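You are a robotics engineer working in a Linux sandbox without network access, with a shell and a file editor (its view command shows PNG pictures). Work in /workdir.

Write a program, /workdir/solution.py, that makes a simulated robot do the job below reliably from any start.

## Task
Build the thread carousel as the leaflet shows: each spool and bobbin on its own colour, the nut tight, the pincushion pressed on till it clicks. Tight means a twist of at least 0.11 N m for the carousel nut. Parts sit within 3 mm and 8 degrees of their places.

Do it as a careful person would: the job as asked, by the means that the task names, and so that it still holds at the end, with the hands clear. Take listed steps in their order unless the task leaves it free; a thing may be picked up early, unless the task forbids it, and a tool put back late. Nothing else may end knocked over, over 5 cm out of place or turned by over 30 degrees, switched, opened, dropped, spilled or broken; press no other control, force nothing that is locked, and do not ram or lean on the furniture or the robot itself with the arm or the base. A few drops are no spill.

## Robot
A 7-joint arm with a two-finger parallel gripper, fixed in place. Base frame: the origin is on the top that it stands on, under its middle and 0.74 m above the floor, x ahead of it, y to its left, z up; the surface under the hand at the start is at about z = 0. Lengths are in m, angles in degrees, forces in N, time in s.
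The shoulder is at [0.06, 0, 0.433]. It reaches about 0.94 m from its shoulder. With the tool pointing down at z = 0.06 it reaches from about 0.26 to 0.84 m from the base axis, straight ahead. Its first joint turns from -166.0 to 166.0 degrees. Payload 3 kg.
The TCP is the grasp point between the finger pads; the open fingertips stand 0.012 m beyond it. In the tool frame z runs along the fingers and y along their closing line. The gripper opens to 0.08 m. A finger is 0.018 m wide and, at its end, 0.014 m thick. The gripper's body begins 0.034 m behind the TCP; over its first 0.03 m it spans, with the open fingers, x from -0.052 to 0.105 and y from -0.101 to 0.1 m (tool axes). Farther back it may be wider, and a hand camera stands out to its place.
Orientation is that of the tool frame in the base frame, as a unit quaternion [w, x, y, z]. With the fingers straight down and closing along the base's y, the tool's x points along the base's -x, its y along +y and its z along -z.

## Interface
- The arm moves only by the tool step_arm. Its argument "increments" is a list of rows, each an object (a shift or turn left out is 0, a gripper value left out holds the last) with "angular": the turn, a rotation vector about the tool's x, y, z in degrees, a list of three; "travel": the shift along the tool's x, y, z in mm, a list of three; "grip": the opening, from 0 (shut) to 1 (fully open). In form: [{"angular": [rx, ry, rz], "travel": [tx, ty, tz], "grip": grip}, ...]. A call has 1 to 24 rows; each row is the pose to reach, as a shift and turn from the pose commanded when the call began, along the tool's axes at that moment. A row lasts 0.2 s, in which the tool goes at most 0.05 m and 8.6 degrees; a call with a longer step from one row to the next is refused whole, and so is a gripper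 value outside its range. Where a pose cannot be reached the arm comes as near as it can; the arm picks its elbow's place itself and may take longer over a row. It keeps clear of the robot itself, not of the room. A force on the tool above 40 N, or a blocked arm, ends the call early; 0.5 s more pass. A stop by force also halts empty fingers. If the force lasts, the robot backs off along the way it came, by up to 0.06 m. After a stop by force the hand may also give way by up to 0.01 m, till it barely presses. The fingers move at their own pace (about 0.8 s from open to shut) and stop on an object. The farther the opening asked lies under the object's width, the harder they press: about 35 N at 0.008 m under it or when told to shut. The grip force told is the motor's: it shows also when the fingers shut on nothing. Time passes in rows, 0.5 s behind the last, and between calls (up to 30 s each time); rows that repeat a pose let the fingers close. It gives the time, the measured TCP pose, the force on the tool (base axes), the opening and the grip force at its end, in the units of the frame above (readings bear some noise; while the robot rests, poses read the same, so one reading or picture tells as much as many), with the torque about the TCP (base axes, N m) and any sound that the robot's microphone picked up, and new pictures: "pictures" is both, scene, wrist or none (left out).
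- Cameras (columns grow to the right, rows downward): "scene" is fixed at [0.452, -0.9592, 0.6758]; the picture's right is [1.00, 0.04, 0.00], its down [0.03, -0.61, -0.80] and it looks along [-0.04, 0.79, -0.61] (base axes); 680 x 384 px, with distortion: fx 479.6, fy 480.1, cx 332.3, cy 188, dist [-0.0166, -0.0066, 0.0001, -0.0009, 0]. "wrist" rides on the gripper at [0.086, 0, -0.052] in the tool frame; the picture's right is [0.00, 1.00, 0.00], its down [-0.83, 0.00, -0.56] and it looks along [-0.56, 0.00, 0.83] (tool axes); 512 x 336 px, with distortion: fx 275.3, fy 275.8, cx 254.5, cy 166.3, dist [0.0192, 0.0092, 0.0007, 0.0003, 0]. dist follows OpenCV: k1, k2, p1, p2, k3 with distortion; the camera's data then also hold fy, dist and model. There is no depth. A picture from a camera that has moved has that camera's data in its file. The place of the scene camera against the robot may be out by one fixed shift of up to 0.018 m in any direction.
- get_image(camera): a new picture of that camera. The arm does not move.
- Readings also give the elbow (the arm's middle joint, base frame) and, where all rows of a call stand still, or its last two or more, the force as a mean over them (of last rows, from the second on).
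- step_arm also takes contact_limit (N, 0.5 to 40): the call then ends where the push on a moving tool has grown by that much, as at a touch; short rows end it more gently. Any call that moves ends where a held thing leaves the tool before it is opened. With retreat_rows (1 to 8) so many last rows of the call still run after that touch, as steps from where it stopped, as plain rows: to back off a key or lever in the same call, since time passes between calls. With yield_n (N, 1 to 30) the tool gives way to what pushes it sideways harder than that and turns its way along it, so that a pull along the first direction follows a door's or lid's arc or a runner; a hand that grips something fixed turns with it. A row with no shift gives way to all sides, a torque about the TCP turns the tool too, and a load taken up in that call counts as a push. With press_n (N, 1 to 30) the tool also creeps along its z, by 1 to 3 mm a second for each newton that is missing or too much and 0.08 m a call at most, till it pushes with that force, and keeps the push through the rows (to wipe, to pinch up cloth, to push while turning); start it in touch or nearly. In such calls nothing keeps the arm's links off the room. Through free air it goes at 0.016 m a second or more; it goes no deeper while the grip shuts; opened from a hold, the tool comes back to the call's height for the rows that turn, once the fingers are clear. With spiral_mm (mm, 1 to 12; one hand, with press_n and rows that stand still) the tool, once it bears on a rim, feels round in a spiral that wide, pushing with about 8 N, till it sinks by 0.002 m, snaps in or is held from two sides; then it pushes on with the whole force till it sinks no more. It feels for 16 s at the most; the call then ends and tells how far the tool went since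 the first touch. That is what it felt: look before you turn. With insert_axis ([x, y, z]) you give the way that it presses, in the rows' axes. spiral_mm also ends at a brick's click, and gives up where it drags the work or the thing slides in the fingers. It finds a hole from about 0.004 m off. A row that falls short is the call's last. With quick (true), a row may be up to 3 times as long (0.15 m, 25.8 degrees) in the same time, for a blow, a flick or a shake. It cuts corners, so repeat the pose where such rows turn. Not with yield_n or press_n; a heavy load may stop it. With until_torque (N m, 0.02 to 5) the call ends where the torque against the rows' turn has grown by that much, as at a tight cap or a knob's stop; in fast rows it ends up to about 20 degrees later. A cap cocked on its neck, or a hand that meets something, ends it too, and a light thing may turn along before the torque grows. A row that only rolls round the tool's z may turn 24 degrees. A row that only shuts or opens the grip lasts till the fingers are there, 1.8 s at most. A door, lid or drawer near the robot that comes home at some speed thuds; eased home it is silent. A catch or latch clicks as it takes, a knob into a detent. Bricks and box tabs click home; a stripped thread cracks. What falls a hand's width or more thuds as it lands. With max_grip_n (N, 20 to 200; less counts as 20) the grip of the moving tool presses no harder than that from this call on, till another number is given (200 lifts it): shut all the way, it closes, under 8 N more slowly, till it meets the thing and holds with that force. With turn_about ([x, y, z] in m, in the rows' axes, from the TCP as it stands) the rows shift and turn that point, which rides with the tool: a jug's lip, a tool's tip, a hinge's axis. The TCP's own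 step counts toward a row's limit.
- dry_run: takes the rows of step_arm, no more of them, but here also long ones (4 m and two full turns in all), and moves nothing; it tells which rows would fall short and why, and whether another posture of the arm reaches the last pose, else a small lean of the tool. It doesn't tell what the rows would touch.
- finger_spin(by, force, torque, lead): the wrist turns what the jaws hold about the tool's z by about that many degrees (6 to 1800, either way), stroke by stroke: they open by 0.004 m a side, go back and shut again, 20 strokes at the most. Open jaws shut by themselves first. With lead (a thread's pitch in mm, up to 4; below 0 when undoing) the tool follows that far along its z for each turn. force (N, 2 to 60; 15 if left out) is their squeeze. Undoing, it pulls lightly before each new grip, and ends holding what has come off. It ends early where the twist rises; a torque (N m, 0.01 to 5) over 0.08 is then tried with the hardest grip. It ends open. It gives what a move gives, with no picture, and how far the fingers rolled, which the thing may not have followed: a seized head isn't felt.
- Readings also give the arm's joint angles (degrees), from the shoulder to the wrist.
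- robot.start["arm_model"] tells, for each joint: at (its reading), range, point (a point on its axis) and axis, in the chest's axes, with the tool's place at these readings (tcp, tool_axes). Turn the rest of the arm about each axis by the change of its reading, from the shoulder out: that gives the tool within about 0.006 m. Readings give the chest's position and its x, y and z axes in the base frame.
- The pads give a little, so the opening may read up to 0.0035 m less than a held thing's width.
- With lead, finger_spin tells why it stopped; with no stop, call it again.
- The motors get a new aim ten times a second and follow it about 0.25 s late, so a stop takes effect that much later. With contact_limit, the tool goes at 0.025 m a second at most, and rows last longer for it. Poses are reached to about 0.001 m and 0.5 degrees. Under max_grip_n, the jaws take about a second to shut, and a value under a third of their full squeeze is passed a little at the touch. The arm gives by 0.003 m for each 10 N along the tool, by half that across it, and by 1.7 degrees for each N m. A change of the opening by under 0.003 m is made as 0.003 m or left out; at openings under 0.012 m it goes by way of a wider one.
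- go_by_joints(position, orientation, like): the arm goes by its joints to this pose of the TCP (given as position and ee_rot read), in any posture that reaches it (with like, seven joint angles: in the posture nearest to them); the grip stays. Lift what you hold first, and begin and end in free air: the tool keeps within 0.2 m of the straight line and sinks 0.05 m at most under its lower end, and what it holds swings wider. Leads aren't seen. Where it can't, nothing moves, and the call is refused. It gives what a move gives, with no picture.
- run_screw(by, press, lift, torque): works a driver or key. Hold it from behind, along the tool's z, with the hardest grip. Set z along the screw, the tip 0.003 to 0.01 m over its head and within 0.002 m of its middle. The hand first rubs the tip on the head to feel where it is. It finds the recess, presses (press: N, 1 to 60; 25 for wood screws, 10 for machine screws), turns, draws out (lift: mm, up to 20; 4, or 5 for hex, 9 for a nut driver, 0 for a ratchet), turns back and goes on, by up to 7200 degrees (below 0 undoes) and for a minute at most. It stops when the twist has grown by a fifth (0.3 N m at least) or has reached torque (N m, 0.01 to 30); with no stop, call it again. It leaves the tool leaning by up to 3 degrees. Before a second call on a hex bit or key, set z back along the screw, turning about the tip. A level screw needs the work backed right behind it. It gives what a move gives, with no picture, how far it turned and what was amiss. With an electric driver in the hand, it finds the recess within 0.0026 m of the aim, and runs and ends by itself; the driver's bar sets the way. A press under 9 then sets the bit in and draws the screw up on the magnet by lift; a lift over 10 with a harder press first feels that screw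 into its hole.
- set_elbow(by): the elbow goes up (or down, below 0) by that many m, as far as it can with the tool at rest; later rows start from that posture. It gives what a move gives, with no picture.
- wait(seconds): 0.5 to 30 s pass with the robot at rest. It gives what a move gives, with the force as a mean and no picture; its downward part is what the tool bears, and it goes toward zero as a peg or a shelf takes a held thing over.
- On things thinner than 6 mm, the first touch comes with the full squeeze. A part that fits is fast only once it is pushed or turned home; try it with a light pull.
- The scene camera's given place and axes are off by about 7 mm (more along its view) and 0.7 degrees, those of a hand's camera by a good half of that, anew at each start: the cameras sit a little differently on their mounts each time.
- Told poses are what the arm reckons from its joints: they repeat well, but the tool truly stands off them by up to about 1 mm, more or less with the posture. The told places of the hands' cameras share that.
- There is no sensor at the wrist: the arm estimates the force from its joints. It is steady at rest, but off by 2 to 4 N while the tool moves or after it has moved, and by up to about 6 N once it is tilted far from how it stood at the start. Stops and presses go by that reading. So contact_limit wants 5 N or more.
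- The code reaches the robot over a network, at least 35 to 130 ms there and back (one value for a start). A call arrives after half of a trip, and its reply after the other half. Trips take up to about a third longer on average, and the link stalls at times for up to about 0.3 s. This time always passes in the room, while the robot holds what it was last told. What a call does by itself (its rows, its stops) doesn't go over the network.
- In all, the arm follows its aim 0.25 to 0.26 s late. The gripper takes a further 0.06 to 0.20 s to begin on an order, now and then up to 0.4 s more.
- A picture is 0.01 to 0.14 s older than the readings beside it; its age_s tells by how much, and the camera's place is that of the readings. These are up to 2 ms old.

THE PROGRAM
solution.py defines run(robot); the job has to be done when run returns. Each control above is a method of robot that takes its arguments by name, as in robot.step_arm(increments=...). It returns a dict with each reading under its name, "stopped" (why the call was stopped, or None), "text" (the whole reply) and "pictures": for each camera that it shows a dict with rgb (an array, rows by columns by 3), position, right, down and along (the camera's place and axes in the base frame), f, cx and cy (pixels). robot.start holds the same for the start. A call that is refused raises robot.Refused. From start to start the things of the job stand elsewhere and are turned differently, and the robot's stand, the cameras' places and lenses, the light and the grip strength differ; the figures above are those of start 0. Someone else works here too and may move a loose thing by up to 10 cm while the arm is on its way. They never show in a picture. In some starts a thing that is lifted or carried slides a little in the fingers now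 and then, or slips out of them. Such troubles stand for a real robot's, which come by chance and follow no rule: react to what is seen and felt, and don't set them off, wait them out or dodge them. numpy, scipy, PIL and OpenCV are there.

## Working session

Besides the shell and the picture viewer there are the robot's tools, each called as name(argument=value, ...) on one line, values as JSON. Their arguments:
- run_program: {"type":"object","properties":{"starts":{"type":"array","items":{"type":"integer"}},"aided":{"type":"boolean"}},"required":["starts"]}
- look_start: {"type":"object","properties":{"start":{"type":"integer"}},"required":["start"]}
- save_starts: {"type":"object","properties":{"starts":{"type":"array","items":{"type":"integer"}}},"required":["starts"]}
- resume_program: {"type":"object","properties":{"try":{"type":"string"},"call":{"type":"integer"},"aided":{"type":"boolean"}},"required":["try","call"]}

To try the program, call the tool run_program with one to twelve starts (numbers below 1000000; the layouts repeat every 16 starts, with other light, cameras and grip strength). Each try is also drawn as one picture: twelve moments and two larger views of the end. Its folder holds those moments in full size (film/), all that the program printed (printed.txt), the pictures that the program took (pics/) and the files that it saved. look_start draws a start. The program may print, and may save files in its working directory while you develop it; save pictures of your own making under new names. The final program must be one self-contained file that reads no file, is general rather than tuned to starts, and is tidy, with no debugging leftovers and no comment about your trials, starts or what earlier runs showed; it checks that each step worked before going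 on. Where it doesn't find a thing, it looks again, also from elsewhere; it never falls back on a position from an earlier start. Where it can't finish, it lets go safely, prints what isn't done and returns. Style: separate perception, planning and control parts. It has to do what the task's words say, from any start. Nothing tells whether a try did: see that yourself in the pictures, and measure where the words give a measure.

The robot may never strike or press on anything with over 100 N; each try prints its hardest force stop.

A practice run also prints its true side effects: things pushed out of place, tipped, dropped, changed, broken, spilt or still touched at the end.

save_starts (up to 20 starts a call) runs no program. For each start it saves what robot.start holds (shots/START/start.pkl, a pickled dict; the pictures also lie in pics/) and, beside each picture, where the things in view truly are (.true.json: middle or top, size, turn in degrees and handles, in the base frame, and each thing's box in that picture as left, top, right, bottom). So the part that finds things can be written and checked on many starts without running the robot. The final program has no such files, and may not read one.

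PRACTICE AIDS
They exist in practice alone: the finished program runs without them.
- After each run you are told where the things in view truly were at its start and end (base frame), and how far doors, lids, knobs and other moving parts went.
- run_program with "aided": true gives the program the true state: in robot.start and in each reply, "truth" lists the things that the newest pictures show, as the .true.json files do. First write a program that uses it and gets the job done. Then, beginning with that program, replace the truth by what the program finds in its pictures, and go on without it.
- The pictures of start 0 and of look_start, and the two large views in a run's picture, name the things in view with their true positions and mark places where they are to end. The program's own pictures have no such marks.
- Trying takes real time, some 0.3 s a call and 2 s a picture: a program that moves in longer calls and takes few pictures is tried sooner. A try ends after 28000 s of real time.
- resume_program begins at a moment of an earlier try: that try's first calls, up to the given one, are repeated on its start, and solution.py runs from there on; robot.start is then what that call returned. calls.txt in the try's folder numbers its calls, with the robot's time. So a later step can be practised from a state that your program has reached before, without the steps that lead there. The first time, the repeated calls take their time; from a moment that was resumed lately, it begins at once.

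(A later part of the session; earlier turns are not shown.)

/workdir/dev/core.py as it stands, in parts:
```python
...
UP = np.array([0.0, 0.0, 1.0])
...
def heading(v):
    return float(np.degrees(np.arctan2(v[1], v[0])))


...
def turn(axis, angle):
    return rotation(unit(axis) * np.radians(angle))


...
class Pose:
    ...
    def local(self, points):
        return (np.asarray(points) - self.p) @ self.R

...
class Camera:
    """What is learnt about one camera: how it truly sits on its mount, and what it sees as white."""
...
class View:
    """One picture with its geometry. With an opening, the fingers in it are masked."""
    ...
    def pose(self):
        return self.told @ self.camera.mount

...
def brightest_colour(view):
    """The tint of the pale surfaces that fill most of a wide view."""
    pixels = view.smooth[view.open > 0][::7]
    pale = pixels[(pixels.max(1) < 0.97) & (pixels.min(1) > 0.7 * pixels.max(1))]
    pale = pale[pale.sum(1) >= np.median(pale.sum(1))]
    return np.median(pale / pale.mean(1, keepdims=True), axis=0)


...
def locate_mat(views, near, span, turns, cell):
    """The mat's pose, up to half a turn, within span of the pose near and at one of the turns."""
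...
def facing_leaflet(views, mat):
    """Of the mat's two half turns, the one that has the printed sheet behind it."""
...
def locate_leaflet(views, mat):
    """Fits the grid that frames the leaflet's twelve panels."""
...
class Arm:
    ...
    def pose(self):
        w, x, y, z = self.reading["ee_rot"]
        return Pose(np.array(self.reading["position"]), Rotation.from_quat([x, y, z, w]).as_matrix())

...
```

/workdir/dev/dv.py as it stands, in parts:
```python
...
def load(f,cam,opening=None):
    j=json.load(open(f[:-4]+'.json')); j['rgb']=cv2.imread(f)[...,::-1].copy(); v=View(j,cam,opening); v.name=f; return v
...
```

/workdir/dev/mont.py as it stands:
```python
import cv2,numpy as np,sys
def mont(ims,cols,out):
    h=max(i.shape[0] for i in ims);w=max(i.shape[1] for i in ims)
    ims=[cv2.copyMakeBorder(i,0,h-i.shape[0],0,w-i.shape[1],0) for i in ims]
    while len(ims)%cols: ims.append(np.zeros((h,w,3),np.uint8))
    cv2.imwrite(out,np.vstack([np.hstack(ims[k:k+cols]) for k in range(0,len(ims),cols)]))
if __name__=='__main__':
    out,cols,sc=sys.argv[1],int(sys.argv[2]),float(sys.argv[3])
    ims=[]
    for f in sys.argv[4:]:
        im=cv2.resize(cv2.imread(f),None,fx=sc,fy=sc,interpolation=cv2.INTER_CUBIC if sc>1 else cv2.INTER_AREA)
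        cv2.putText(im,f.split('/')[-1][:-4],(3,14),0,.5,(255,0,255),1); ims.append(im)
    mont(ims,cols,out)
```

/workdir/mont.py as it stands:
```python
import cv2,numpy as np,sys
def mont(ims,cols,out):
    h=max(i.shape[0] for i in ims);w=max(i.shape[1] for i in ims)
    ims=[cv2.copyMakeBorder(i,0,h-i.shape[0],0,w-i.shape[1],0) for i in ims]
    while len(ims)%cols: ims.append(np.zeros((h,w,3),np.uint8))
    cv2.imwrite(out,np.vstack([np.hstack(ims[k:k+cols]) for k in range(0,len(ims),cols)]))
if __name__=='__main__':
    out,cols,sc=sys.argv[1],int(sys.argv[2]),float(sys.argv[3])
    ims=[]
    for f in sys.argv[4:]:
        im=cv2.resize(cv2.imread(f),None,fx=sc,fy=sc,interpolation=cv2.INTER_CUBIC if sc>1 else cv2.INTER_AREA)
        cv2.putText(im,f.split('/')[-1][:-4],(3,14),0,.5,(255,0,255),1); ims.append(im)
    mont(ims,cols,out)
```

View /workdir/start0/pics/000_scene.png

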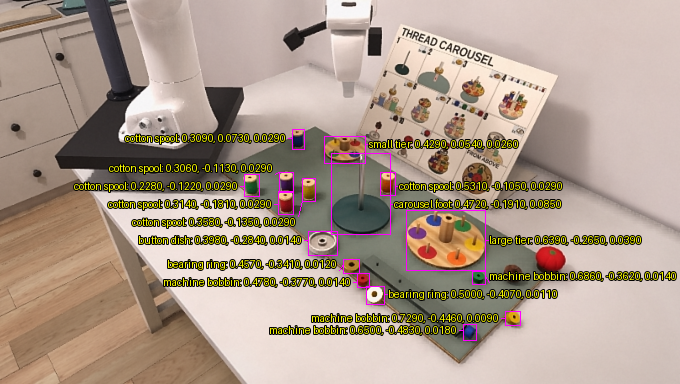

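run_program(starts=[17,18,19,20,21,22,23,24], aided=true)

```text
start 17: the program ran to its end; ended at 50 s after 28 calls; force stops 0; side effects: none; picture: runs/007_start17/film.png
truly, at the start (base frame, m): carousel foot middle [0.559, 0.161, 0.085], turned 2.0 degrees; bearing ring middle [0.291, 0.155, 0.012], turned 141.0 degrees; bearing ring middle [0.354, 0.02, 0.01], turned 138.0 degrees; large tier middle [0.728, 0.23, 0.039], turned 2.0 degrees; cotton spool middle [0.385, 0.158, 0.029], turned 156.0 degrees; cotton spool middle [0.441, 0.038, 0.029], turned -167.0 degrees; cotton spool middle [0.495, 0.059, 0.029], turned -57.0 degrees; cotton spool middle [0.284, -0.013, 0.014], turned 179.0 degrees; cotton spool middle [0.261, 0.293, 0.029], turned -92.0 degrees; cotton spool middle [0.319, 0.272, 0.029], turned -162.0 degrees; small tier middle [0.452, 0.263, 0.026], turned 2.0 degrees; machine bobbin middle [0.803, 0.11, 0.018], turned 178.0 degrees; machine bobbin middle [0.635, 0.057, 0.014], turned -88.0 degrees; machine bobbin middle [0.774, 0.018, 0.01], turned 4.0 degrees; machine bobbin middle [0.734, 0.084, 0.024], turned -79.0 degrees; button dish middle [0.571, 0.281, 0.014], turned 2.0 degrees
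truly, at the end (base frame, m): carousel foot middle [0.559, 0.161, 0.085], turned 2.0 degrees; bearing ring middle [0.291, 0.155, 0.012], turned 141.0 degrees; bearing ring middle [0.354, 0.02, 0.01], turned 138.0 degrees; large tier middle [0.728, 0.23, 0.039], turned 2.0 degrees; cotton spool middle [0.385, 0.158, 0.029], turned 156.0 degrees; cotton spool middle [0.441, 0.038, 0.029], turned -167.0 degrees; cotton spool middle [0.495, 0.059, 0.029], turned -57.0 degrees; cotton spool middle [0.284, -0.013, 0.014], turned 179.0 degrees; cotton spool middle [0.261, 0.293, 0.029], turned -92.0 degrees; cotton spool middle [0.319, 0.272, 0.029], turned -162.0 degrees; small tier middle [0.452, 0.263, 0.026], turned 2.0 degrees; machine bobbin middle [0.803, 0.11, 0.018], turned 178.0 degrees; machine bobbin middle [0.635, 0.057, 0.014], turned -88.0 degrees; machine bobbin middle [0.774, 0.018, 0.01], turned 4.0 degrees; machine bobbin middle [0.734, 0.084, 0.024], turned -79.0 degrees; button dish middle [0.571, 0.281, 0.014], turned 2.0 degrees
mat [0.5582 0.181  0.    ] 1.3 leaflet [0.041 0.18  0.002] -1.5 mount [ 1.5 -3.9 -9.4] [-0.1   0.49  0.28] tier err [-0.   0.4  0.1] 40s

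start 18: the program ran to its end; ended at 56 s after 30 calls; force stops 0; side effects: none; picture: runs/007_start18/film.png
truly, at the start (base frame, m): carousel foot middle [0.469, -0.182, 0.085], turned -45.0 degrees; bearing ring middle [0.542, -0.333, 0.012], turned 90.0 degrees; bearing ring middle [0.193, -0.036, 0.012], turned 144.0 degrees; large tier middle [0.635, -0.256, 0.039], turned -45.0 degrees; cotton spool middle [0.289, -0.236, 0.014], turned -37.0 degrees; cotton spool middle [0.407, -0.302, 0.029], turned 30.0 degrees; cotton spool middle [0.259, -0.139, 0.029], turned 113.0 degrees; cotton spool middle [0.372, -0.224, 0.029], turned 56.0 degrees; cotton spool middle [0.28, 0.048, 0.029], turned 54.0 degrees; cotton spool middle [0.369, 0.056, 0.029], turned 53.0 degrees; small tier middle [0.469, -0.033, 0.026], turned -45.0 degrees; machine bobbin middle [0.666, -0.122, 0.006], turned -32.0 degrees; machine bobbin middle [0.53, -0.317, 0.019], turned -153.0 degrees; machine bobbin middle [0.727, -0.357, 0.014], turned -140.0 degrees; machine bobbin middle [0.518, -0.282, 0.014], turned 132.0 degrees; button dish middle [0.564, -0.108, 0.014], turned -45.0 degrees
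truly, at the end (base frame, m): carousel foot middle [0.469, -0.182, 0.085], turned -45.0 degrees; bearing ring middle [0.542, -0.333, 0.012], turned 90.0 degrees; bearing ring middle [0.193, -0.036, 0.012], turned 144.0 degrees; large tier middle [0.635, -0.256, 0.039], turned -45.0 degrees; cotton spool middle [0.289, -0.236, 0.014], turned -37.0 degrees; cotton spool middle [0.407, -0.302, 0.029], turned 30.0 degrees; cotton spool middle [0.259, -0.139, 0.029], turned 113.0 degrees; cotton spool middle [0.372, -0.224, 0.029], turned 56.0 degrees; cotton spool middle [0.28, 0.048, 0.029], turned 54.0 degrees; cotton spool middle [0.369, 0.056, 0.029], turned 53.0 degrees; small tier middle [0.469, -0.033, 0.026], turned -45.0 degrees; machine bobbin middle [0.666, -0.122, 0.006], turned -32.0 degrees; machine bobbin middle [0.53, -0.317, 0.019], turned -153.0 degrees; machine bobbin middle [0.727, -0.357, 0.014], turned -140.0 degrees; machine bobbin middle [0.518, -0.282, 0.014], turned 132.0 degrees; button dish middle [0.564, -0.108, 0.014], turned -45.0 degrees
mat [ 0.4813 -0.1662  0.    ] -45.0 leaflet [-0.02   0.201  0.002] -1.5 mount [-1.1 -1.2  2.7] [-0.21 -0.2  -0.33] tier err [-0.   0.2 -0.2] 42s

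start 19: the program ran to its end; ended at 48 s after 28 calls; force stops 0; side effects: none; picture: runs/007_start19/film.png
truly, at the start (base frame, m): carousel foot middle [0.469, -0.253, 0.085], turned -45.0 degrees; bearing ring middle [0.433, -0.371, 0.012], turned -96.0 degrees; bearing ring middle [0.231, -0.21, 0.009], turned -126.0 degrees; large tier middle [0.635, -0.327, 0.039], turned -45.0 degrees; cotton spool middle [0.397, -0.318, 0.029], turned 122.0 degrees; cotton spool middle [0.199, -0.146, 0.029], turned 155.0 degrees; cotton spool middle [0.378, -0.186, 0.029], turned -19.0 degrees; cotton spool middle [0.272, -0.06, 0.029], turned 46.0 degrees; cotton spool middle [0.387, 0.012, 0.029], turned 131.0 degrees; cotton spool middle [0.318, 0.018, 0.029], turned 76.0 degrees; small tier middle [0.438, -0.096, 0.026], turned -45.0 degrees; machine bobbin middle [0.795, -0.324, 0.01], turned 163.0 degrees; machine bobbin middle [0.749, -0.449, 0.014], turned -72.0 degrees; machine bobbin middle [0.721, -0.253, 0.01], turned 168.0 degrees; machine bobbin middle [0.758, -0.293, 0.01], turned -45.0 degrees; button dish middle [0.615, -0.173, 0.014], turned 128.0 degrees
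truly, at the end (base frame, m): carousel foot middle [0.469, -0.253, 0.085], turned -45.0 degrees; bearing ring middle [0.433, -0.371, 0.012], turned -96.0 degrees; bearing ring middle [0.231, -0.21, 0.009], turned -126.0 degrees; large tier middle [0.635, -0.327, 0.039], turned -45.0 degrees; cotton spool middle [0.397, -0.318, 0.029], turned 122.0 degrees; cotton spool middle [0.199, -0.146, 0.029], turned 155.0 degrees; cotton spool middle [0.378, -0.186, 0.029], turned -19.0 degrees; cotton spool middle [0.272, -0.06, 0.029], turned 46.0 degrees; cotton spool middle [0.387, 0.012, 0.029], turned 131.0 degrees; cotton spool middle [0.318, 0.018, 0.029], turned 76.0 degrees; small tier middle [0.438, -0.096, 0.026], turned -45.0 degrees; machine bobbin middle [0.795, -0.324, 0.01], turned 163.0 degrees; machine bobbin middle [0.749, -0.449, 0.014], turned -72.0 degrees; machine bobbin middle [0.721, -0.253, 0.01], turned 168.0 degrees; machine bobbin middle [0.758, -0.293, 0.01], turned -45.0 degrees; button dish middle [0.615, -0.173, 0.014], turned 128.0 degrees
mat [ 0.482  -0.2376  0.    ] -44.7 leaflet [0.032 0.209 0.002] -0.0 mount [ 0.7 -0.4  1.7] [-0.05  0.6  -0.07] tier err [-0.5 -0.5 -0.3] 41s

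start 20: the program ran to its end; ended at 52 s after 28 calls; force stops 0; side effects: none; picture: runs/007_start20/film.png
truly, at the start (base frame, m): carousel foot middle [0.434, -0.284, 0.085], turned -46.0 degrees; bearing ring middle [0.193, -0.107, 0.012], turned -69.0 degrees; bearing ring middle [0.202, -0.238, 0.01], turned 134.0 degrees; large tier middle [0.598, -0.362, 0.039], turned -46.0 degrees; cotton spool middle [0.405, -0.407, 0.029], turned -22.0 degrees; cotton spool middle [0.364, -0.352, 0.029], turned -23.0 degrees; cotton spool middle [0.149, -0.173, 0.029], turned -103.0 degrees; cotton spool middle [0.265, -0.186, 0.029], turned 34.0 degrees; cotton spool middle [0.357, 0.019, 0.029], turned 133.0 degrees; cotton spool middle [0.418, -0.038, 0.029], turned -136.0 degrees; small tier middle [0.437, -0.135, 0.026], turned -46.0 degrees; machine bobbin middle [0.557, -0.466, 0.014], turned -50.0 degrees; machine bobbin middle [0.353, -0.2, 0.014], turned -152.0 degrees; machine bobbin middle [0.324, -0.377, 0.006], turned -92.0 degrees; machine bobbin middle [0.62, -0.605, 0.006], turned 138.0 degrees; button dish middle [0.284, -0.325, 0.012], turned 152.0 degrees
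truly, at the end (base frame, m): carousel foot middle [0.434, -0.284, 0.085], turned -46.0 degrees; bearing ring middle [0.193, -0.107, 0.012], turned -69.0 degrees; bearing ring middle [0.202, -0.238, 0.01], turned 134.0 degrees; large tier middle [0.598, -0.362, 0.039], turned -46.0 degrees; cotton spool middle [0.405, -0.407, 0.029], turned -22.0 degrees; cotton spool middle [0.364, -0.352, 0.029], turned -23.0 degrees; cotton spool middle [0.149, -0.173, 0.029], turned -103.0 degrees; cotton spool middle [0.265, -0.186, 0.029], turned 34.0 degrees; cotton spool middle [0.357, 0.019, 0.029], turned 133.0 degrees; cotton spool middle [0.418, -0.038, 0.029], turned -136.0 degrees; small tier middle [0.437, -0.135, 0.026], turned -46.0 degrees; machine bobbin middle [0.557, -0.466, 0.014], turned -50.0 degrees; machine bobbin middle [0.353, -0.2, 0.014], turned -152.0 degrees; machine bobbin middle [0.324, -0.377, 0.006], turned -92.0 degrees; machine bobbin middle [0.62, -0.605, 0.006], turned 138.0 degrees; button dish middle [0.284, -0.325, 0.012], turned 152.0 degrees
mat [ 0.4481 -0.2674  0.    ] -46.3 leaflet [-0.001  0.194  0.002] 3.5 mount [ 1.6  0.4 -0.2] [ 0.07 -0.07 -0.07] tier err [0.7 0.7 0.4] 40s

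start 21: the program ran to its end; ended at 54 s after 29 calls; force stops 0; side effects: none; picture: runs/007_start21/film.png
truly, at the start (base frame, m): carousel foot middle [0.51, 0.203, 0.085], turned 0.0 degrees; bearing ring middle [0.222, 0.075, 0.012], turned -105.0 degrees; bearing ring middle [0.558, 0.083, 0.012], turned -170.0 degrees; large tier middle [0.68, 0.268, 0.039], turned 0.0 degrees; cotton spool middle [0.327, 0.201, 0.029], turned -2.0 degrees; cotton spool middle [0.23, 0.194, 0.029], turned -123.0 degrees; cotton spool middle [0.493, 0.05, 0.014], turned 0.0 degrees; cotton spool middle [0.364, 0.039, 0.014], turned 7.0 degrees; cotton spool middle [0.289, 0.295, 0.029], turned 70.0 degrees; cotton spool middle [0.216, 0.27, 0.029], turned 63.0 degrees; small tier middle [0.405, 0.308, 0.026], turned 0.0 degrees; machine bobbin middle [0.404, 0.081, 0.014], turned -67.0 degrees; machine bobbin middle [0.881, 0.116, 0.006], turned -46.0 degrees; machine bobbin middle [0.769, 0.094, 0.019], turned -77.0 degrees; machine bobbin middle [0.651, 0.092, 0.018], turned 124.0 degrees; button dish middle [0.525, 0.323, 0.014], turned 0.0 degrees
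truly, at the end (base frame, m): carousel foot middle [0.51, 0.203, 0.085], turned 0.0 degrees; bearing ring middle [0.222, 0.075, 0.012], turned -105.0 degrees; bearing ring middle [0.558, 0.083, 0.012], turned -170.0 degrees; large tier middle [0.68, 0.268, 0.039], turned 0.0 degrees; cotton spool middle [0.327, 0.201, 0.029], turned -2.0 degrees; cotton spool middle [0.23, 0.194, 0.029], turned -123.0 degrees; cotton spool middle [0.493, 0.05, 0.014], turned 0.0 degrees; cotton spool middle [0.364, 0.039, 0.014], turned 7.0 degrees; cotton spool middle [0.289, 0.295, 0.029], turned 70.0 degrees; cotton spool middle [0.216, 0.27, 0.029], turned 63.0 degrees; small tier middle [0.405, 0.308, 0.026], turned 0.0 degrees; machine bobbin middle [0.404, 0.081, 0.014], turned -67.0 degrees; machine bobbin middle [0.881, 0.116, 0.006], turned -46.0 degrees; machine bobbin middle [0.769, 0.094, 0.019], turned -77.0 degrees; machine bobbin middle [0.651, 0.092, 0.018], turned 124.0 degrees; button dish middle [0.525, 0.323, 0.014], turned 0.0 degrees
mat [0.51  0.224 0.   ] -0.3 leaflet [0.06  0.189 0.002] 4.5 mount [-2.9 -5.9  4.8] [-0.25 -0.07 -0.03] tier err [-0.5  0.5  0.1] 42s

start 22: the program ran to its end; ended at 62 s after 29 calls; force stops 0; side effects: none; picture: runs/007_start22/film.png
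truly, at the start (base frame, m): carousel foot middle [0.46, 0.253, 0.085], turned 0.0 degrees; bearing ring middle [0.255, 0.115, 0.009], turned 72.0 degrees; bearing ring middle [0.34, 0.218, 0.012], turned 0.0 degrees; large tier middle [0.63, 0.318, 0.039], turned 0.0 degrees; cotton spool middle [0.369, 0.084, 0.014], turned -3.0 degrees; cotton spool middle [0.243, 0.247, 0.029], turned -96.0 degrees; cotton spool middle [0.276, 0.199, 0.029], turned -91.0 degrees; cotton spool middle [0.181, 0.22, 0.029], turned 29.0 degrees; cotton spool middle [0.127, 0.328, 0.029], turned -90.0 degrees; cotton spool middle [0.242, 0.346, 0.029], turned 177.0 degrees; small tier middle [0.355, 0.358, 0.026], turned 0.0 degrees; machine bobbin middle [0.734, 0.208, 0.014], turned 93.0 degrees; machine bobbin middle [0.8, 0.168, 0.014], turned 6.0 degrees; machine bobbin middle [0.482, 0.134, 0.014], turned 23.0 degrees; machine bobbin middle [0.827, 0.308, 0.01], turned 85.0 degrees; button dish middle [0.475, 0.373, 0.014], turned 0.0 degrees
truly, at the end (base frame, m): carousel foot middle [0.46, 0.253, 0.085], turned 0.0 degrees; bearing ring middle [0.255, 0.115, 0.009], turned 72.0 degrees; bearing ring middle [0.34, 0.218, 0.012], turned 0.0 degrees; large tier middle [0.63, 0.318, 0.039], turned 0.0 degrees; cotton spool middle [0.369, 0.084, 0.014], turned -3.0 degrees; cotton spool middle [0.243, 0.247, 0.029], turned -96.0 degrees; cotton spool middle [0.276, 0.199, 0.029], turned -91.0 degrees; cotton spool middle [0.181, 0.22, 0.029], turned 29.0 degrees; cotton spool middle [0.127, 0.328, 0.029], turned -90.0 degrees; cotton spool middle [0.242, 0.346, 0.029], turned 177.0 degrees; small tier middle [0.355, 0.358, 0.026], turned 0.0 degrees; machine bobbin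 middle [0.734, 0.208, 0.014], turned 93.0 degrees; machine bobbin middle [0.8, 0.168, 0.014], turned 6.0 degrees; machine bobbin middle [0.482, 0.134, 0.014], turned 23.0 degrees; machine bobbin middle [0.827, 0.308, 0.01], turned 85.0 degrees; button dish middle [0.475, 0.373, 0.014], turned 0.0 degrees
mat [0.457 0.273 0.   ] 179.8 leaflet [-0.024  0.162  0.002] 2.0 mount [3.4 2.8 2.4] [-0.05 -0.19 -0.23] tier err [-0.6  0.8  0.3] 43s

start 23: the program ran to its end; ended at 51 s after 28 calls; force stops 0; side effects: none; picture: runs/007_start23/film.png
truly, at the start (base frame, m): carousel foot middle [0.46, 0.253, 0.085], turned 0.0 degrees; bearing ring middle [0.595, 0.11, 0.008], turned 34.0 degrees; bearing ring middle [0.386, 0.11, 0.008], turned 0.0 degrees; large tier middle [0.63, 0.318, 0.039], turned 0.0 degrees; cotton spool middle [0.271, 0.223, 0.029], turned -1.0 degrees; cotton spool middle [0.166, 0.209, 0.029], turned -150.0 degrees; cotton spool middle [0.201, 0.125, 0.029], turned 154.0 degrees; cotton spool middle [0.331, 0.133, 0.029], turned 126.0 degrees; cotton spool middle [0.16, 0.358, 0.029], turned 102.0 degrees; cotton spool middle [0.26, 0.317, 0.029], turned -63.0 degrees; small tier middle [0.355, 0.358, 0.026], turned 0.0 degrees; machine bobbin middle [0.489, 0.147, 0.014], turned 96.0 degrees; machine bobbin middle [0.606, 0.139, 0.018], turned -177.0 degrees; machine bobbin middle [0.577, 0.429, 0.011], turned 136.0 degrees; machine bobbin middle [0.799, 0.182, 0.014], turned -141.0 degrees; button dish middle [0.506, 0.366, 0.014], turned -107.0 degrees
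truly, at the end (base frame, m): carousel foot middle [0.46, 0.253, 0.085], turned 0.0 degrees; bearing ring middle [0.595, 0.11, 0.008], turned 34.0 degrees; bearing ring middle [0.386, 0.11, 0.008], turned 0.0 degrees; large tier middle [0.63, 0.318, 0.039], turned 0.0 degrees; cotton spool middle [0.271, 0.223, 0.029], turned -1.0 degrees; cotton spool middle [0.166, 0.209, 0.029], turned -150.0 degrees; cotton spool middle [0.201, 0.125, 0.029], turned 154.0 degrees; cotton spool middle [0.331, 0.133, 0.029], turned 126.0 degrees; cotton spool middle [0.16, 0.358, 0.029], turned 102.0 degrees; cotton spool middle [0.26, 0.317, 0.029], turned -63.0 degrees; small tier middle [0.355, 0.358, 0.026], turned 0.0 degrees; machine bobbin middle [0.489, 0.147, 0.014], turned 96.0 degrees; machine bobbin middle [0.606, 0.139, 0.018], turned -177.0 degrees; machine bobbin middle [0.577, 0.429, 0.011], turned 136.0 degrees; machine bobbin middle [0.799, 0.182, 0.014], turned -141.0 degrees; button dish middle [0.506, 0.366, 0.014], turned -107.0 degrees
mat [0.458 0.274 0.   ] 0.5 leaflet [0.004 0.194 0.002] 0.5 mount [ 1.   0.6 -0.7] [-0.05 -0.1   0.2 ] tier err [-1.2  0.9 -0.5] 39s

start 24: the program ran to its end; ended at 52 s after 28 calls; force stops 0; side effects: none; picture: runs/007_start24/film.png
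truly, at the start (base frame, m): carousel foot middle [0.525, 0.252, 0.085], turned -1.0 degrees; bearing ring middle [0.243, 0.185, 0.012], turned 5.0 degrees; bearing ring middle [0.516, 0.132, 0.012], turned 136.0 degrees; large tier middle [0.696, 0.315, 0.039], turned -1.0 degrees; cotton spool middle [0.585, 0.082, 0.014], turned -6.0 degrees; cotton spool middle [0.289, 0.099, 0.014], turned 179.0 degrees; cotton spool middle [0.328, 0.235, 0.029], turned -102.0 degrees; cotton spool middle [0.417, 0.226, 0.029], turned -179.0 degrees; cotton spool middle [0.328, 0.35, 0.029], turned 149.0 degrees; cotton spool middle [0.23, 0.312, 0.029], turned -74.0 degrees; small tier middle [0.422, 0.359, 0.026], turned -1.0 degrees; machine bobbin middle [0.825, 0.196, 0.014], turned 179.0 degrees; machine bobbin middle [0.652, 0.204, 0.014], turned -151.0 degrees; machine bobbin middle [0.885, 0.157, 0.006], turned 16.0 degrees; machine bobbin middle [0.702, 0.11, 0.01], turned -157.0 degrees; button dish middle [0.525, 0.401, 0.014], turned -73.0 degrees
truly, at the end (base frame, m): carousel foot middle [0.525, 0.252, 0.085], turned -1.0 degrees; bearing ring middle [0.243, 0.185, 0.012], turned 5.0 degrees; bearing ring middle [0.516, 0.132, 0.012], turned 136.0 degrees; large tier middle [0.696, 0.315, 0.039], turned -1.0 degrees; cotton spool middle [0.585, 0.082, 0.014], turned -6.0 degrees; cotton spool middle [0.289, 0.099, 0.014], turned 179.0 degrees; cotton spool middle [0.328, 0.235, 0.029], turned -102.0 degrees; cotton spool middle [0.417, 0.226, 0.029], turned -179.0 degrees; cotton spool middle [0.328, 0.35, 0.029], turned 149.0 degrees; cotton spool middle [0.23, 0.312, 0.029], turned -74.0 degrees; small tier middle [0.422, 0.359, 0.026], turned -1.0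 degrees; machine bobbin middle [0.825, 0.196, 0.014], turned 179.0 degrees; machine bobbin middle [0.652, 0.204, 0.014], turned -151.0 degrees; machine bobbin middle [0.885, 0.157, 0.006], turned 16.0 degrees; machine bobbin middle [0.702, 0.11, 0.01], turned -157.0 degrees; button dish middle [0.525, 0.401, 0.014], turned -73.0 degrees
mat [0.5254 0.2733 0.    ] -0.7 leaflet [-0.048  0.189  0.002] -1.0 mount [-5.8 -2.5 -0.6] [ 0.25 -0.12  0.23] tier err [-0.2 -1.1  0.2] 37s
```

run_program(starts=[25,26,28,29,30,31], aided=true)

```text
start 25: the program ran to its end; ended at 55 s after 29 calls; force stops 0; side effects: none; picture: runs/008_start25/film.png
truly, at the start (base frame, m): carousel foot middle [0.482, 0.11, 0.085], turned 2.0 degrees; bearing ring middle [0.535, -0.017, 0.012], turned -23.0 degrees; bearing ring middle [0.349, 0.1, 0.012], turned 62.0 degrees; large tier middle [0.65, 0.181, 0.039], turned 2.0 degrees; cotton spool middle [0.575, 0.037, 0.029], turned 84.0 degrees; cotton spool middle [0.255, 0.1, 0.029], turned 77.0 degrees; cotton spool middle [0.193, 0.008, 0.029], turned -175.0 degrees; cotton spool middle [0.266, -0.064, 0.014], turned 175.0 degrees; cotton spool middle [0.283, 0.244, 0.029], turned -75.0 degrees; cotton spool middle [0.211, 0.232, 0.029], turned 53.0 degrees; small tier middle [0.374, 0.211, 0.026], turned 2.0 degrees; machine bobbin middle [0.834, 0.24, 0.011], turned 102.0 degrees; machine bobbin middle [0.488, -0.032, 0.006], turned 96.0 degrees; machine bobbin middle [0.724, 0.059, 0.014], turned -154.0 degrees; machine bobbin middle [0.614, -0.032, 0.01], turned -176.0 degrees; button dish middle [0.483, 0.252, 0.014], turned -13.0 degrees
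truly, at the end (base frame, m): carousel foot middle [0.482, 0.11, 0.085], turned 2.0 degrees; bearing ring middle [0.535, -0.017, 0.012], turned -23.0 degrees; bearing ring middle [0.349, 0.1, 0.012], turned 62.0 degrees; large tier middle [0.65, 0.181, 0.039], turned 2.0 degrees; cotton spool middle [0.575, 0.037, 0.029], turned 84.0 degrees; cotton spool middle [0.255, 0.1, 0.029], turned 77.0 degrees; cotton spool middle [0.193, 0.008, 0.029], turned -175.0 degrees; cotton spool middle [0.266, -0.064, 0.014], turned 175.0 degrees; cotton spool middle [0.283, 0.244, 0.029], turned -75.0 degrees; cotton spool middle [0.211, 0.232, 0.029], turned 53.0 degrees; small tier middle [0.374, 0.211, 0.026], turned 2.0 degrees; machine bobbin middle [0.834, 0.24, 0.011], turned 102.0 degrees; machine bobbin middle [0.488, -0.032, 0.006], turned 96.0 degrees; machine bobbin middle [0.724, 0.059, 0.014], turned -154.0 degrees; machine bobbin middle [0.614, -0.032, 0.01], turned -176.0 degrees; button dish middle [0.483, 0.252, 0.014], turned -13.0 degrees
mat [0.4803 0.1294 0.    ] 2.0 leaflet [-0.017  0.194  0.002] 0.0 mount [-3.1 -0.7 -4.1] [-0.43 -0.19 -0.51] tier err [-0.3  0.4  0.5] 39s

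start 26: the program ran to its end; ended at 53 s after 29 calls; force stops 0; side effects: none; picture: runs/008_start26/film.png
truly, at the start (base frame, m): carousel foot middle [0.46, 0.253, 0.085], turned 0.0 degrees; bearing ring middle [0.448, 0.109, 0.008], turned 29.0 degrees; bearing ring middle [0.237, 0.124, 0.012], turned -85.0 degrees; large tier middle [0.63, 0.318, 0.039], turned 0.0 degrees; cotton spool middle [0.394, 0.08, 0.014], turned 178.0 degrees; cotton spool middle [0.324, 0.152, 0.029], turned -14.0 degrees; cotton spool middle [0.268, 0.19, 0.029], turned -87.0 degrees; cotton spool middle [0.17, 0.204, 0.029], turned 6.0 degrees; cotton spool middle [0.247, 0.339, 0.029], turned -14.0 degrees; cotton spool middle [0.173, 0.306, 0.029], turned 16.0 degrees; small tier middle [0.355, 0.358, 0.026], turned 0.0 degrees; machine bobbin middle [0.714, 0.136, 0.014], turned -154.0 degrees; machine bobbin middle [0.672, 0.431, 0.01], turned -23.0 degrees; machine bobbin middle [0.551, 0.192, 0.014], turned 18.0 degrees; machine bobbin middle [0.784, 0.342, 0.014], turned -66.0 degrees; button dish middle [0.475, 0.373, 0.014], turned 0.0 degrees
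truly, at the end (base frame, m): carousel foot middle [0.46, 0.253, 0.085], turned 0.0 degrees; bearing ring middle [0.448, 0.109, 0.008], turned 29.0 degrees; bearing ring middle [0.237, 0.124, 0.012], turned -85.0 degrees; large tier middle [0.63, 0.318, 0.039], turned 0.0 degrees; cotton spool middle [0.394, 0.08, 0.014], turned 178.0 degrees; cotton spool middle [0.324, 0.152, 0.029], turned -14.0 degrees; cotton spool middle [0.268, 0.19, 0.029], turned -87.0 degrees; cotton spool middle [0.17, 0.204, 0.029], turned 6.0 degrees; cotton spool middle [0.247, 0.339, 0.029], turned -14.0 degrees; cotton spool middle [0.173, 0.306, 0.029], turned 16.0 degrees; small tier middle [0.355, 0.358, 0.026], turned 0.0 degrees; machine bobbin middle [0.714, 0.136, 0.014], turned -154.0 degrees; machine bobbin middle [0.672, 0.431, 0.01], turned -23.0 degrees; machine bobbin middle [0.551, 0.192, 0.014], turned 18.0 degrees; machine bobbin middle [0.784, 0.342, 0.014], turned -66.0 degrees; button dish middle [0.475, 0.373, 0.014], turned 0.0 degrees
mat [0.4592 0.2731 0.    ] 0.3 leaflet [-0.01   0.187  0.002] -1.5 mount [ 3.7 -0.9 -7.7] [-0.55 -0.19  0.34] tier err [ 0.4 -0.9  0.7] 42s

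start 28: the program ran to its end; ended at 53 s after 29 calls; force stops 0; side effects: none; picture: runs/008_start28/film.png
truly, at the start (base frame, m): carousel foot middle [0.455, 0.181, 0.085], turned 22.0 degrees; bearing ring middle [0.279, 0.108, 0.008], turned 172.0 degrees; bearing ring middle [0.332, 0.253, 0.012], turned 101.0 degrees; large tier middle [0.63, 0.318, 0.039], turned 0.0 degrees; cotton spool middle [0.323, 0.166, 0.029], turned 24.0 degrees; cotton spool middle [0.165, 0.195, 0.029], turned 69.0 degrees; cotton spool middle [0.251, 0.227, 0.029], turned -132.0 degrees; cotton spool middle [0.214, 0.084, 0.014], turned 170.0 degrees; cotton spool middle [0.227, 0.282, 0.029], turned 81.0 degrees; cotton spool middle [0.273, 0.405, 0.029], turned -177.0 degrees; small tier middle [0.366, 0.39, 0.026], turned -91.0 degrees; machine bobbin middle [0.734, 0.32, 0.014], turned 130.0 degrees; machine bobbin middle [0.79, 0.408, 0.014], turned 141.0 degrees; machine bobbin middle [0.819, 0.153, 0.01], turned -146.0 degrees; machine bobbin middle [0.73, 0.273, 0.014], turned -171.0 degrees; button dish middle [0.475, 0.373, 0.014], turned 0.0 degrees
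truly, at the end (base frame, m): carousel foot middle [0.455, 0.181, 0.085], turned 22.0 degrees; bearing ring middle [0.279, 0.108, 0.008], turned 172.0 degrees; bearing ring middle [0.332, 0.253, 0.012], turned 101.0 degrees; large tier middle [0.63, 0.318, 0.039], turned 0.0 degrees; cotton spool middle [0.323, 0.166, 0.029], turned 24.0 degrees; cotton spool middle [0.165, 0.195, 0.029], turned 69.0 degrees; cotton spool middle [0.251, 0.227, 0.029], turned -132.0 degrees; cotton spool middle [0.214, 0.084, 0.014], turned 170.0 degrees; cotton spool middle [0.227, 0.282, 0.029], turned 81.0 degrees; cotton spool middle [0.273, 0.405, 0.029], turned -177.0 degrees; small tier middle [0.366, 0.39, 0.026], turned -91.0 degrees; machine bobbin middle [0.734, 0.32, 0.014], turned 130.0 degrees; machine bobbin middle [0.79, 0.408, 0.014], turned 141.0 degrees; machine bobbin middle [0.819, 0.153, 0.01], turned -146.0 degrees; machine bobbin middle [0.73, 0.273, 0.014], turned -171.0 degrees; button dish middle [0.475, 0.373, 0.014], turned 0.0 degrees
mat [0.4591 0.2746 0.    ] -0.3 leaflet [-0.001  0.192  0.002] 0.0 mount [-2.9  0.5 -2.4] [-0.01  0.12  0.27] tier err [0.  1.3 0.6] 39s

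start 29: the program ran to its end; ended at 53 s after 29 calls; force stops 0; side effects: none; picture: runs/008_start29/film.png
truly, at the start (base frame, m): carousel foot middle [0.51, 0.203, 0.085], turned 0.0 degrees; bearing ring middle [0.338, 0.084, 0.012], turned -164.0 degrees; bearing ring middle [0.497, 0.088, 0.012], turned -66.0 degrees; large tier middle [0.68, 0.268, 0.039], turned 0.0 degrees; cotton spool middle [0.437, 0.058, 0.021], turned -105.0 degrees; cotton spool middle [0.222, 0.11, 0.029], turned -103.0 degrees; cotton spool middle [0.573, 0.103, 0.029], turned -43.0 degrees; cotton spool middle [0.396, 0.169, 0.029], turned 111.0 degrees; cotton spool middle [0.325, 0.259, 0.029], turned 0.0 degrees; cotton spool middle [0.237, 0.307, 0.029], turned -122.0 degrees; small tier middle [0.405, 0.308, 0.026], turned 0.0 degrees; machine bobbin middle [0.673, 0.39, 0.01], turned -174.0 degrees; machine bobbin middle [0.769, 0.06, 0.006], turned -147.0 degrees; machine bobbin middle [0.565, 0.349, 0.014], turned -147.0 degrees; machine bobbin middle [0.73, 0.089, 0.014], turned -13.0 degrees; button dish middle [0.525, 0.323, 0.014], turned 0.0 degrees
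truly, at the end (base frame, m): carousel foot middle [0.51, 0.203, 0.085], turned 0.0 degrees; bearing ring middle [0.338, 0.084, 0.012], turned -164.0 degrees; bearing ring middle [0.497, 0.088, 0.012], turned -66.0 degrees; large tier middle [0.68, 0.268, 0.039], turned 0.0 degrees; cotton spool middle [0.437, 0.058, 0.021], turned -105.0 degrees; cotton spool middle [0.222, 0.11, 0.029], turned -103.0 degrees; cotton spool middle [0.573, 0.103, 0.029], turned -43.0 degrees; cotton spool middle [0.396, 0.169, 0.029], turned 111.0 degrees; cotton spool middle [0.325, 0.259, 0.029], turned 0.0 degrees; cotton spool middle [0.237, 0.307, 0.029], turned -122.0 degrees; small tier middle [0.405, 0.308, 0.026], turned 0.0 degrees; machine bobbin middle [0.673, 0.39, 0.01], turned -174.0 degrees; machine bobbin middle [0.769, 0.06, 0.006], turned -147.0 degrees; machine bobbin middle [0.565, 0.349, 0.014], turned -147.0 degrees; machine bobbin middle [0.73, 0.089, 0.014], turned -13.0 degrees; button dish middle [0.525, 0.323, 0.014], turned 0.0 degrees
mat [0.51  0.222 0.   ] 0.0 leaflet [0.009 0.182 0.002] -1.0 mount [-0.4  3.5  1.6] [ 0.21 -0.03  0.01] tier err [0.1 0.1 0.1] 35s

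start 30: the program ran to its end; ended at 49 s after 28 calls; force stops 0; side effects: none; picture: runs/008_start30/film.png
truly, at the start (base frame, m): carousel foot middle [0.487, 0.262, 0.085], turned 0.0 degrees; bearing ring middle [0.23, 0.147, 0.012], turned -25.0 degrees; bearing ring middle [0.291, 0.239, 0.012], turned -155.0 degrees; large tier middle [0.657, 0.327, 0.039], turned 0.0 degrees; cotton spool middle [0.577, 0.167, 0.029], turned -28.0 degrees; cotton spool middle [0.449, 0.161, 0.029], turned 86.0 degrees; cotton spool middle [0.344, 0.114, 0.021], turned -38.0 degrees; cotton spool middle [0.212, 0.211, 0.029], turned 179.0 degrees; cotton spool middle [0.349, 0.272, 0.029], turned 74.0 degrees; cotton spool middle [0.24, 0.38, 0.029], turned -149.0 degrees; small tier middle [0.382, 0.367, 0.026], turned 0.0 degrees; machine bobbin middle [0.272, 0.118, 0.01], turned 0.0 degrees; machine bobbin middle [0.686, 0.218, 0.014], turned -112.0 degrees; machine bobbin middle [0.764, 0.237, 0.014], turned 144.0 degrees; machine bobbin middle [0.817, 0.192, 0.018], turned 57.0 degrees; button dish middle [0.502, 0.382, 0.014], turned 0.0 degrees
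truly, at the end (base frame, m): carousel foot middle [0.487, 0.262, 0.085], turned 0.0 degrees; bearing ring middle [0.23, 0.147, 0.012], turned -25.0 degrees; bearing ring middle [0.291, 0.239, 0.012], turned -155.0 degrees; large tier middle [0.657, 0.327, 0.039], turned 0.0 degrees; cotton spool middle [0.577, 0.167, 0.029], turned -28.0 degrees; cotton spool middle [0.449, 0.161, 0.029], turned 86.0 degrees; cotton spool middle [0.344, 0.114, 0.021], turned -38.0 degrees; cotton spool middle [0.212, 0.211, 0.029], turned 179.0 degrees; cotton spool middle [0.349, 0.272, 0.029], turned 74.0 degrees; cotton spool middle [0.24, 0.38, 0.029], turned -149.0 degrees; small tier middle [0.382, 0.367, 0.026], turned 0.0 degrees; machine bobbin middle [0.272, 0.118, 0.01], turned 0.0 degrees; machine bobbin middle [0.686, 0.218, 0.014], turned -112.0 degrees; machine bobbin middle [0.764, 0.237, 0.014], turned 144.0 degrees; machine bobbin middle [0.817, 0.192, 0.018], turned 57.0 degrees; button dish middle [0.502, 0.382, 0.014], turned 0.0 degrees
mat [0.486 0.281 0.   ] -0.3 leaflet [-0.05   0.18   0.002] 5.5 mount [-0.8 -1.7 -1.6] [ 0.08 -0.21  0.19] tier err [ 0.3 -0.9  0.6] 35s

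start 31: the program ran to its end; ended at 48 s after 28 calls; force stops 0; side effects: none; picture: runs/008_start31/film.png
truly, at the start (base frame, m): carousel foot middle [0.452, 0.156, 0.085], turned 88.0 degrees; bearing ring middle [0.553, 0.199, 0.012], turned 126.0 degrees; large tier middle [0.63, 0.318, 0.039], turned 0.0 degrees; cotton spool middle [0.267, 0.086, 0.014], turned -1.0 degrees; cotton spool middle [0.202, 0.104, 0.024], turned 92.0 degrees; cotton spool middle [0.217, 0.409, 0.029], turned 118.0 degrees; small tier middle [0.355, 0.358, 0.026], turned 0.0 degrees; machine bobbin middle [0.516, 0.324, 0.014], turned 48.0 degrees; machine bobbin middle [0.804, 0.283, 0.014], turned -145.0 degrees; machine bobbin middle [0.686, 0.196, 0.014], turned -120.0 degrees; machine bobbin middle [0.743, 0.297, 0.014], turned 31.0 degrees; button dish middle [0.475, 0.373, 0.014], turned 0.0 degrees; carousel nut middle [0.502, 0.436, 0.016], turned -17.0 degrees; round pincushion middle [0.754, 0.374, 0.028], turned -30.0 degrees; carousel project board middle [0.46, 0.273, 0.013], turned 0.0 degrees
truly, at the end (base frame, m): carousel foot middle [0.452, 0.156, 0.085], turned 88.0 degrees; bearing ring middle [0.309, 0.2, 0.012], turned -99.0 degrees; bearing ring middle [0.553, 0.199, 0.012], turned 126.0 degrees; large tier middle [0.63, 0.318, 0.039], turned 0.0 degrees; cotton spool middle [0.267, 0.086, 0.014], turned -1.0 degrees; cotton spool middle [0.202, 0.104, 0.024], turned 92.0 degrees; cotton spool middle [0.253, 0.182, 0.029], turned 55.0 degrees; cotton spool middle [0.25, 0.248, 0.029], turned -60.0 degrees; cotton spool middle [0.217, 0.409, 0.029], turned 118.0 degrees; cotton spool middle [0.133, 0.353, 0.029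], turned -73.0 degrees; small tier middle [0.355, 0.358, 0.026], turned 0.0 degrees; machine bobbin middle [0.516, 0.324, 0.014], turned 48.0 degrees; machine bobbin middle [0.804, 0.283, 0.014], turned -145.0 degrees; machine bobbin middle [0.686, 0.196, 0.014], turned -120.0 degrees; machine bobbin middle [0.743, 0.297, 0.014], turned 31.0 degrees; button dish middle [0.475, 0.373, 0.014], turned 0.0 degrees
mat [0.459 0.271 0.   ] 0.3 leaflet [0.023 0.21  0.002] -1.0 mount [-0.8 -0.8  2. ] [ 0.1   0.21 -0.02] tier err [ 0.5 -0.1 -0.1] 38s
```

```bash
cd /workdir; cat dev/dv.py; python3 - <<'E'
import sys,pickle,json,glob
sys.path.insert(0,'dev')
from core import *
for s in range(16):
    st=pickle.load(open(f'shots/{s}/start.pkl','rb'))
    cam=Camera(); w=View(st['pictures']['scene'],cam); cam.white=brightest_colour(w)
    mat=locate_mat([w], Pose(np.array([0.4, 0, 0])), 0.6, np.arange(-90, 90, 3), 0.01)
    mat=facing_leaflet([w],mat)
    print(s,mat.p.round(3),round(heading(mat.R[:,0])),'robot',mat.local([0,0,0]).round(2),'cam',mat.local(w.pose.p).round(2),cam.white.round(3))
E
```

```text
from core import *
import json,pickle,glob,time,os,sys
from mont import mont
def load(f,cam,opening=None):
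    j=json.load(open(f[:-4]+'.json')); j['rgb']=cv2.imread(f)[...,::-1].copy(); v=View(j,cam,opening); v.name=f; return v
def draw(v,shape,pose,size=240,others=(),label=None,pad=8):
    uv=v.project(pose.world(shape.points)); c=(uv.max(0)+uv.min(0))/2; r=min((uv.max(0)-uv.min(0)).max()/2+pad,300); s=size/2/r
    M=np.array([[s,0,size/2-s*c[0]],[0,s,size/2-s*c[1]]])
    im=cv2.warpAffine(v.rgb[...,::-1],M,(size,size),flags=cv2.INTER_CUBIC)
    for p in (outline(shape,pose,v,others,1.5).pixels-c)*s+size/2: im[int(np.clip(round(p[1]),0,size-1)),int(np.clip(round(p[0]),0,size-1))]=(255,255,0)
    if label: cv2.putText(im,label,(2,11),0,.4,(255,0,255),1)
    return im
0 [ 0.492 -0.163  0.   ] -45 robot [-0.46 -0.23  0.  ] cam [ 0.54 -0.59  0.68] [1.063 0.985 0.954]
1 [0.561 0.179 0.   ] 3 robot [-0.57 -0.15  0.  ] cam [ 0.57 -0.38  0.77] [1.064 0.995 0.943]
2 [ 0.478 -0.163  0.   ] -45 robot [-0.45 -0.22  0.  ] cam [ 0.51 -0.4   0.81] [1.091 0.998 0.91 ]
3 [ 0.478 -0.233  0.   ] -45 robot [-0.5  -0.17  0.  ] cam [ 0.55 -0.55  0.67] [1.074 0.999 0.928]
4 [ 0.442 -0.271  0.   ] -48 robot [-0.5  -0.15  0.  ] cam [ 0.59 -0.51  0.64] [1.093 1.011 0.897]
5 [0.52 0.23 0.  ] 0 robot [-0.52 -0.23  0.  ] cam [ 0.59 -0.55  0.66] [1.116 0.988 0.896]
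6 [0.45 0.27 0.  ] 0 robot [-0.45 -0.27  0.  ] cam [ 0.57 -0.39  0.78] [1.008 1.008 0.985]
7 [0.45 0.27 0.  ] 0 robot [-0.45 -0.27  0.  ] cam [ 0.49 -0.24  0.86] [1.053 1.    0.947]
8 [0.55 0.26 0.  ] 0 robot [-0.55 -0.26  0.  ] cam [ 0.51 -0.4   0.77] [1.078 1.003 0.919]
9 [0.47 0.14 0.  ] 0 robot [-0.47 -0.14  0.  ] cam [ 0.51 -0.43  0.82] [1.095 0.987 0.918]
10 [0.5  0.26 0.  ] 0 robot [-0.5  -0.26  0.  ] cam [ 0.48 -0.39  0.83] [1.074 0.999 0.927]
11 [0.29 0.4  0.  ] -90 robot [ 0.4  -0.29  0.  ] cam [-0.65 -0.24  0.63] [1.083 0.984 0.933]
12 [0.45 0.26 0.  ] 0 robot [-0.45 -0.26  0.  ] cam [ 0.58 -0.38  0.74] [1.022 0.99  0.988]
13 [0.51 0.2  0.  ] 0 robot [-0.51 -0.2   0.  ] cam [ 0.53 -0.39  0.83] [1.094 0.989 0.917]
14 [0.48 0.28 0.  ] 0 robot [-0.48 -0.28  0.  ] cam [ 0.57 -0.48  0.65] [1.078 1.009 0.914]
15 [0.45 0.27 0.  ] 0 robot [-0.45 -0.27  0.  ] cam [ 0.59 -0.28  0.8 ] [1.065 1.009 0.927]
```

```bash
cd /workdir; mkdir -p data; for d in runs/00[678]_start*; do s=${d##*start}; cp $d/survey.pkl data/s$s.pkl; done; ls data
cat > dev/sv.py <<'E'
from dv import *
STARTS=[0,17,18,19,20,21,22,23,24,25,26,11,28,29,30,31]
def survey(s):
    V,W,T=pickle.load(open(f'/workdir/data/s{s}.pkl','rb'))
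    for v in V: v.smooth=cv2.GaussianBlur(v.rgb.astype(np.float32)/255,(0,0),0.6)
    if W.mat.local([0,0,0])[1]>0:
        W.mat=W.mat@Pose(np.zeros(3),turn(UP,180)); W.leaflet=locate_leaflet(V,W.mat)
    return V,W,T
def sheet(ims,cols,out):
    h,w=ims[0].shape[:2]; ims=list(ims)+[np.zeros_like(ims[0])]*(-len(ims)%cols)
    cv2.imwrite('/workdir/v/'+out,np.vstack([np.hstack(ims[i:i+cols]) for i in range(0,len(ims),cols)]))
E
cd dev; python3 - <<'E'
from sv import *
ims=[]
for s in STARTS[:12]:
    V,W,T=survey(s); ims.append(V[10 if s%2 else 12].rgb[...,::-1])
sheet(ims,3,'a.png')
E
```

```text
s0.pkl
s11.pkl
s17.pkl
s18.pkl
s19.pkl
s20.pkl
s21.pkl
s22.pkl
s23.pkl
s24.pkl
s25.pkl
s26.pkl
s28.pkl
s29.pkl
s30.pkl
s31.pkl
```

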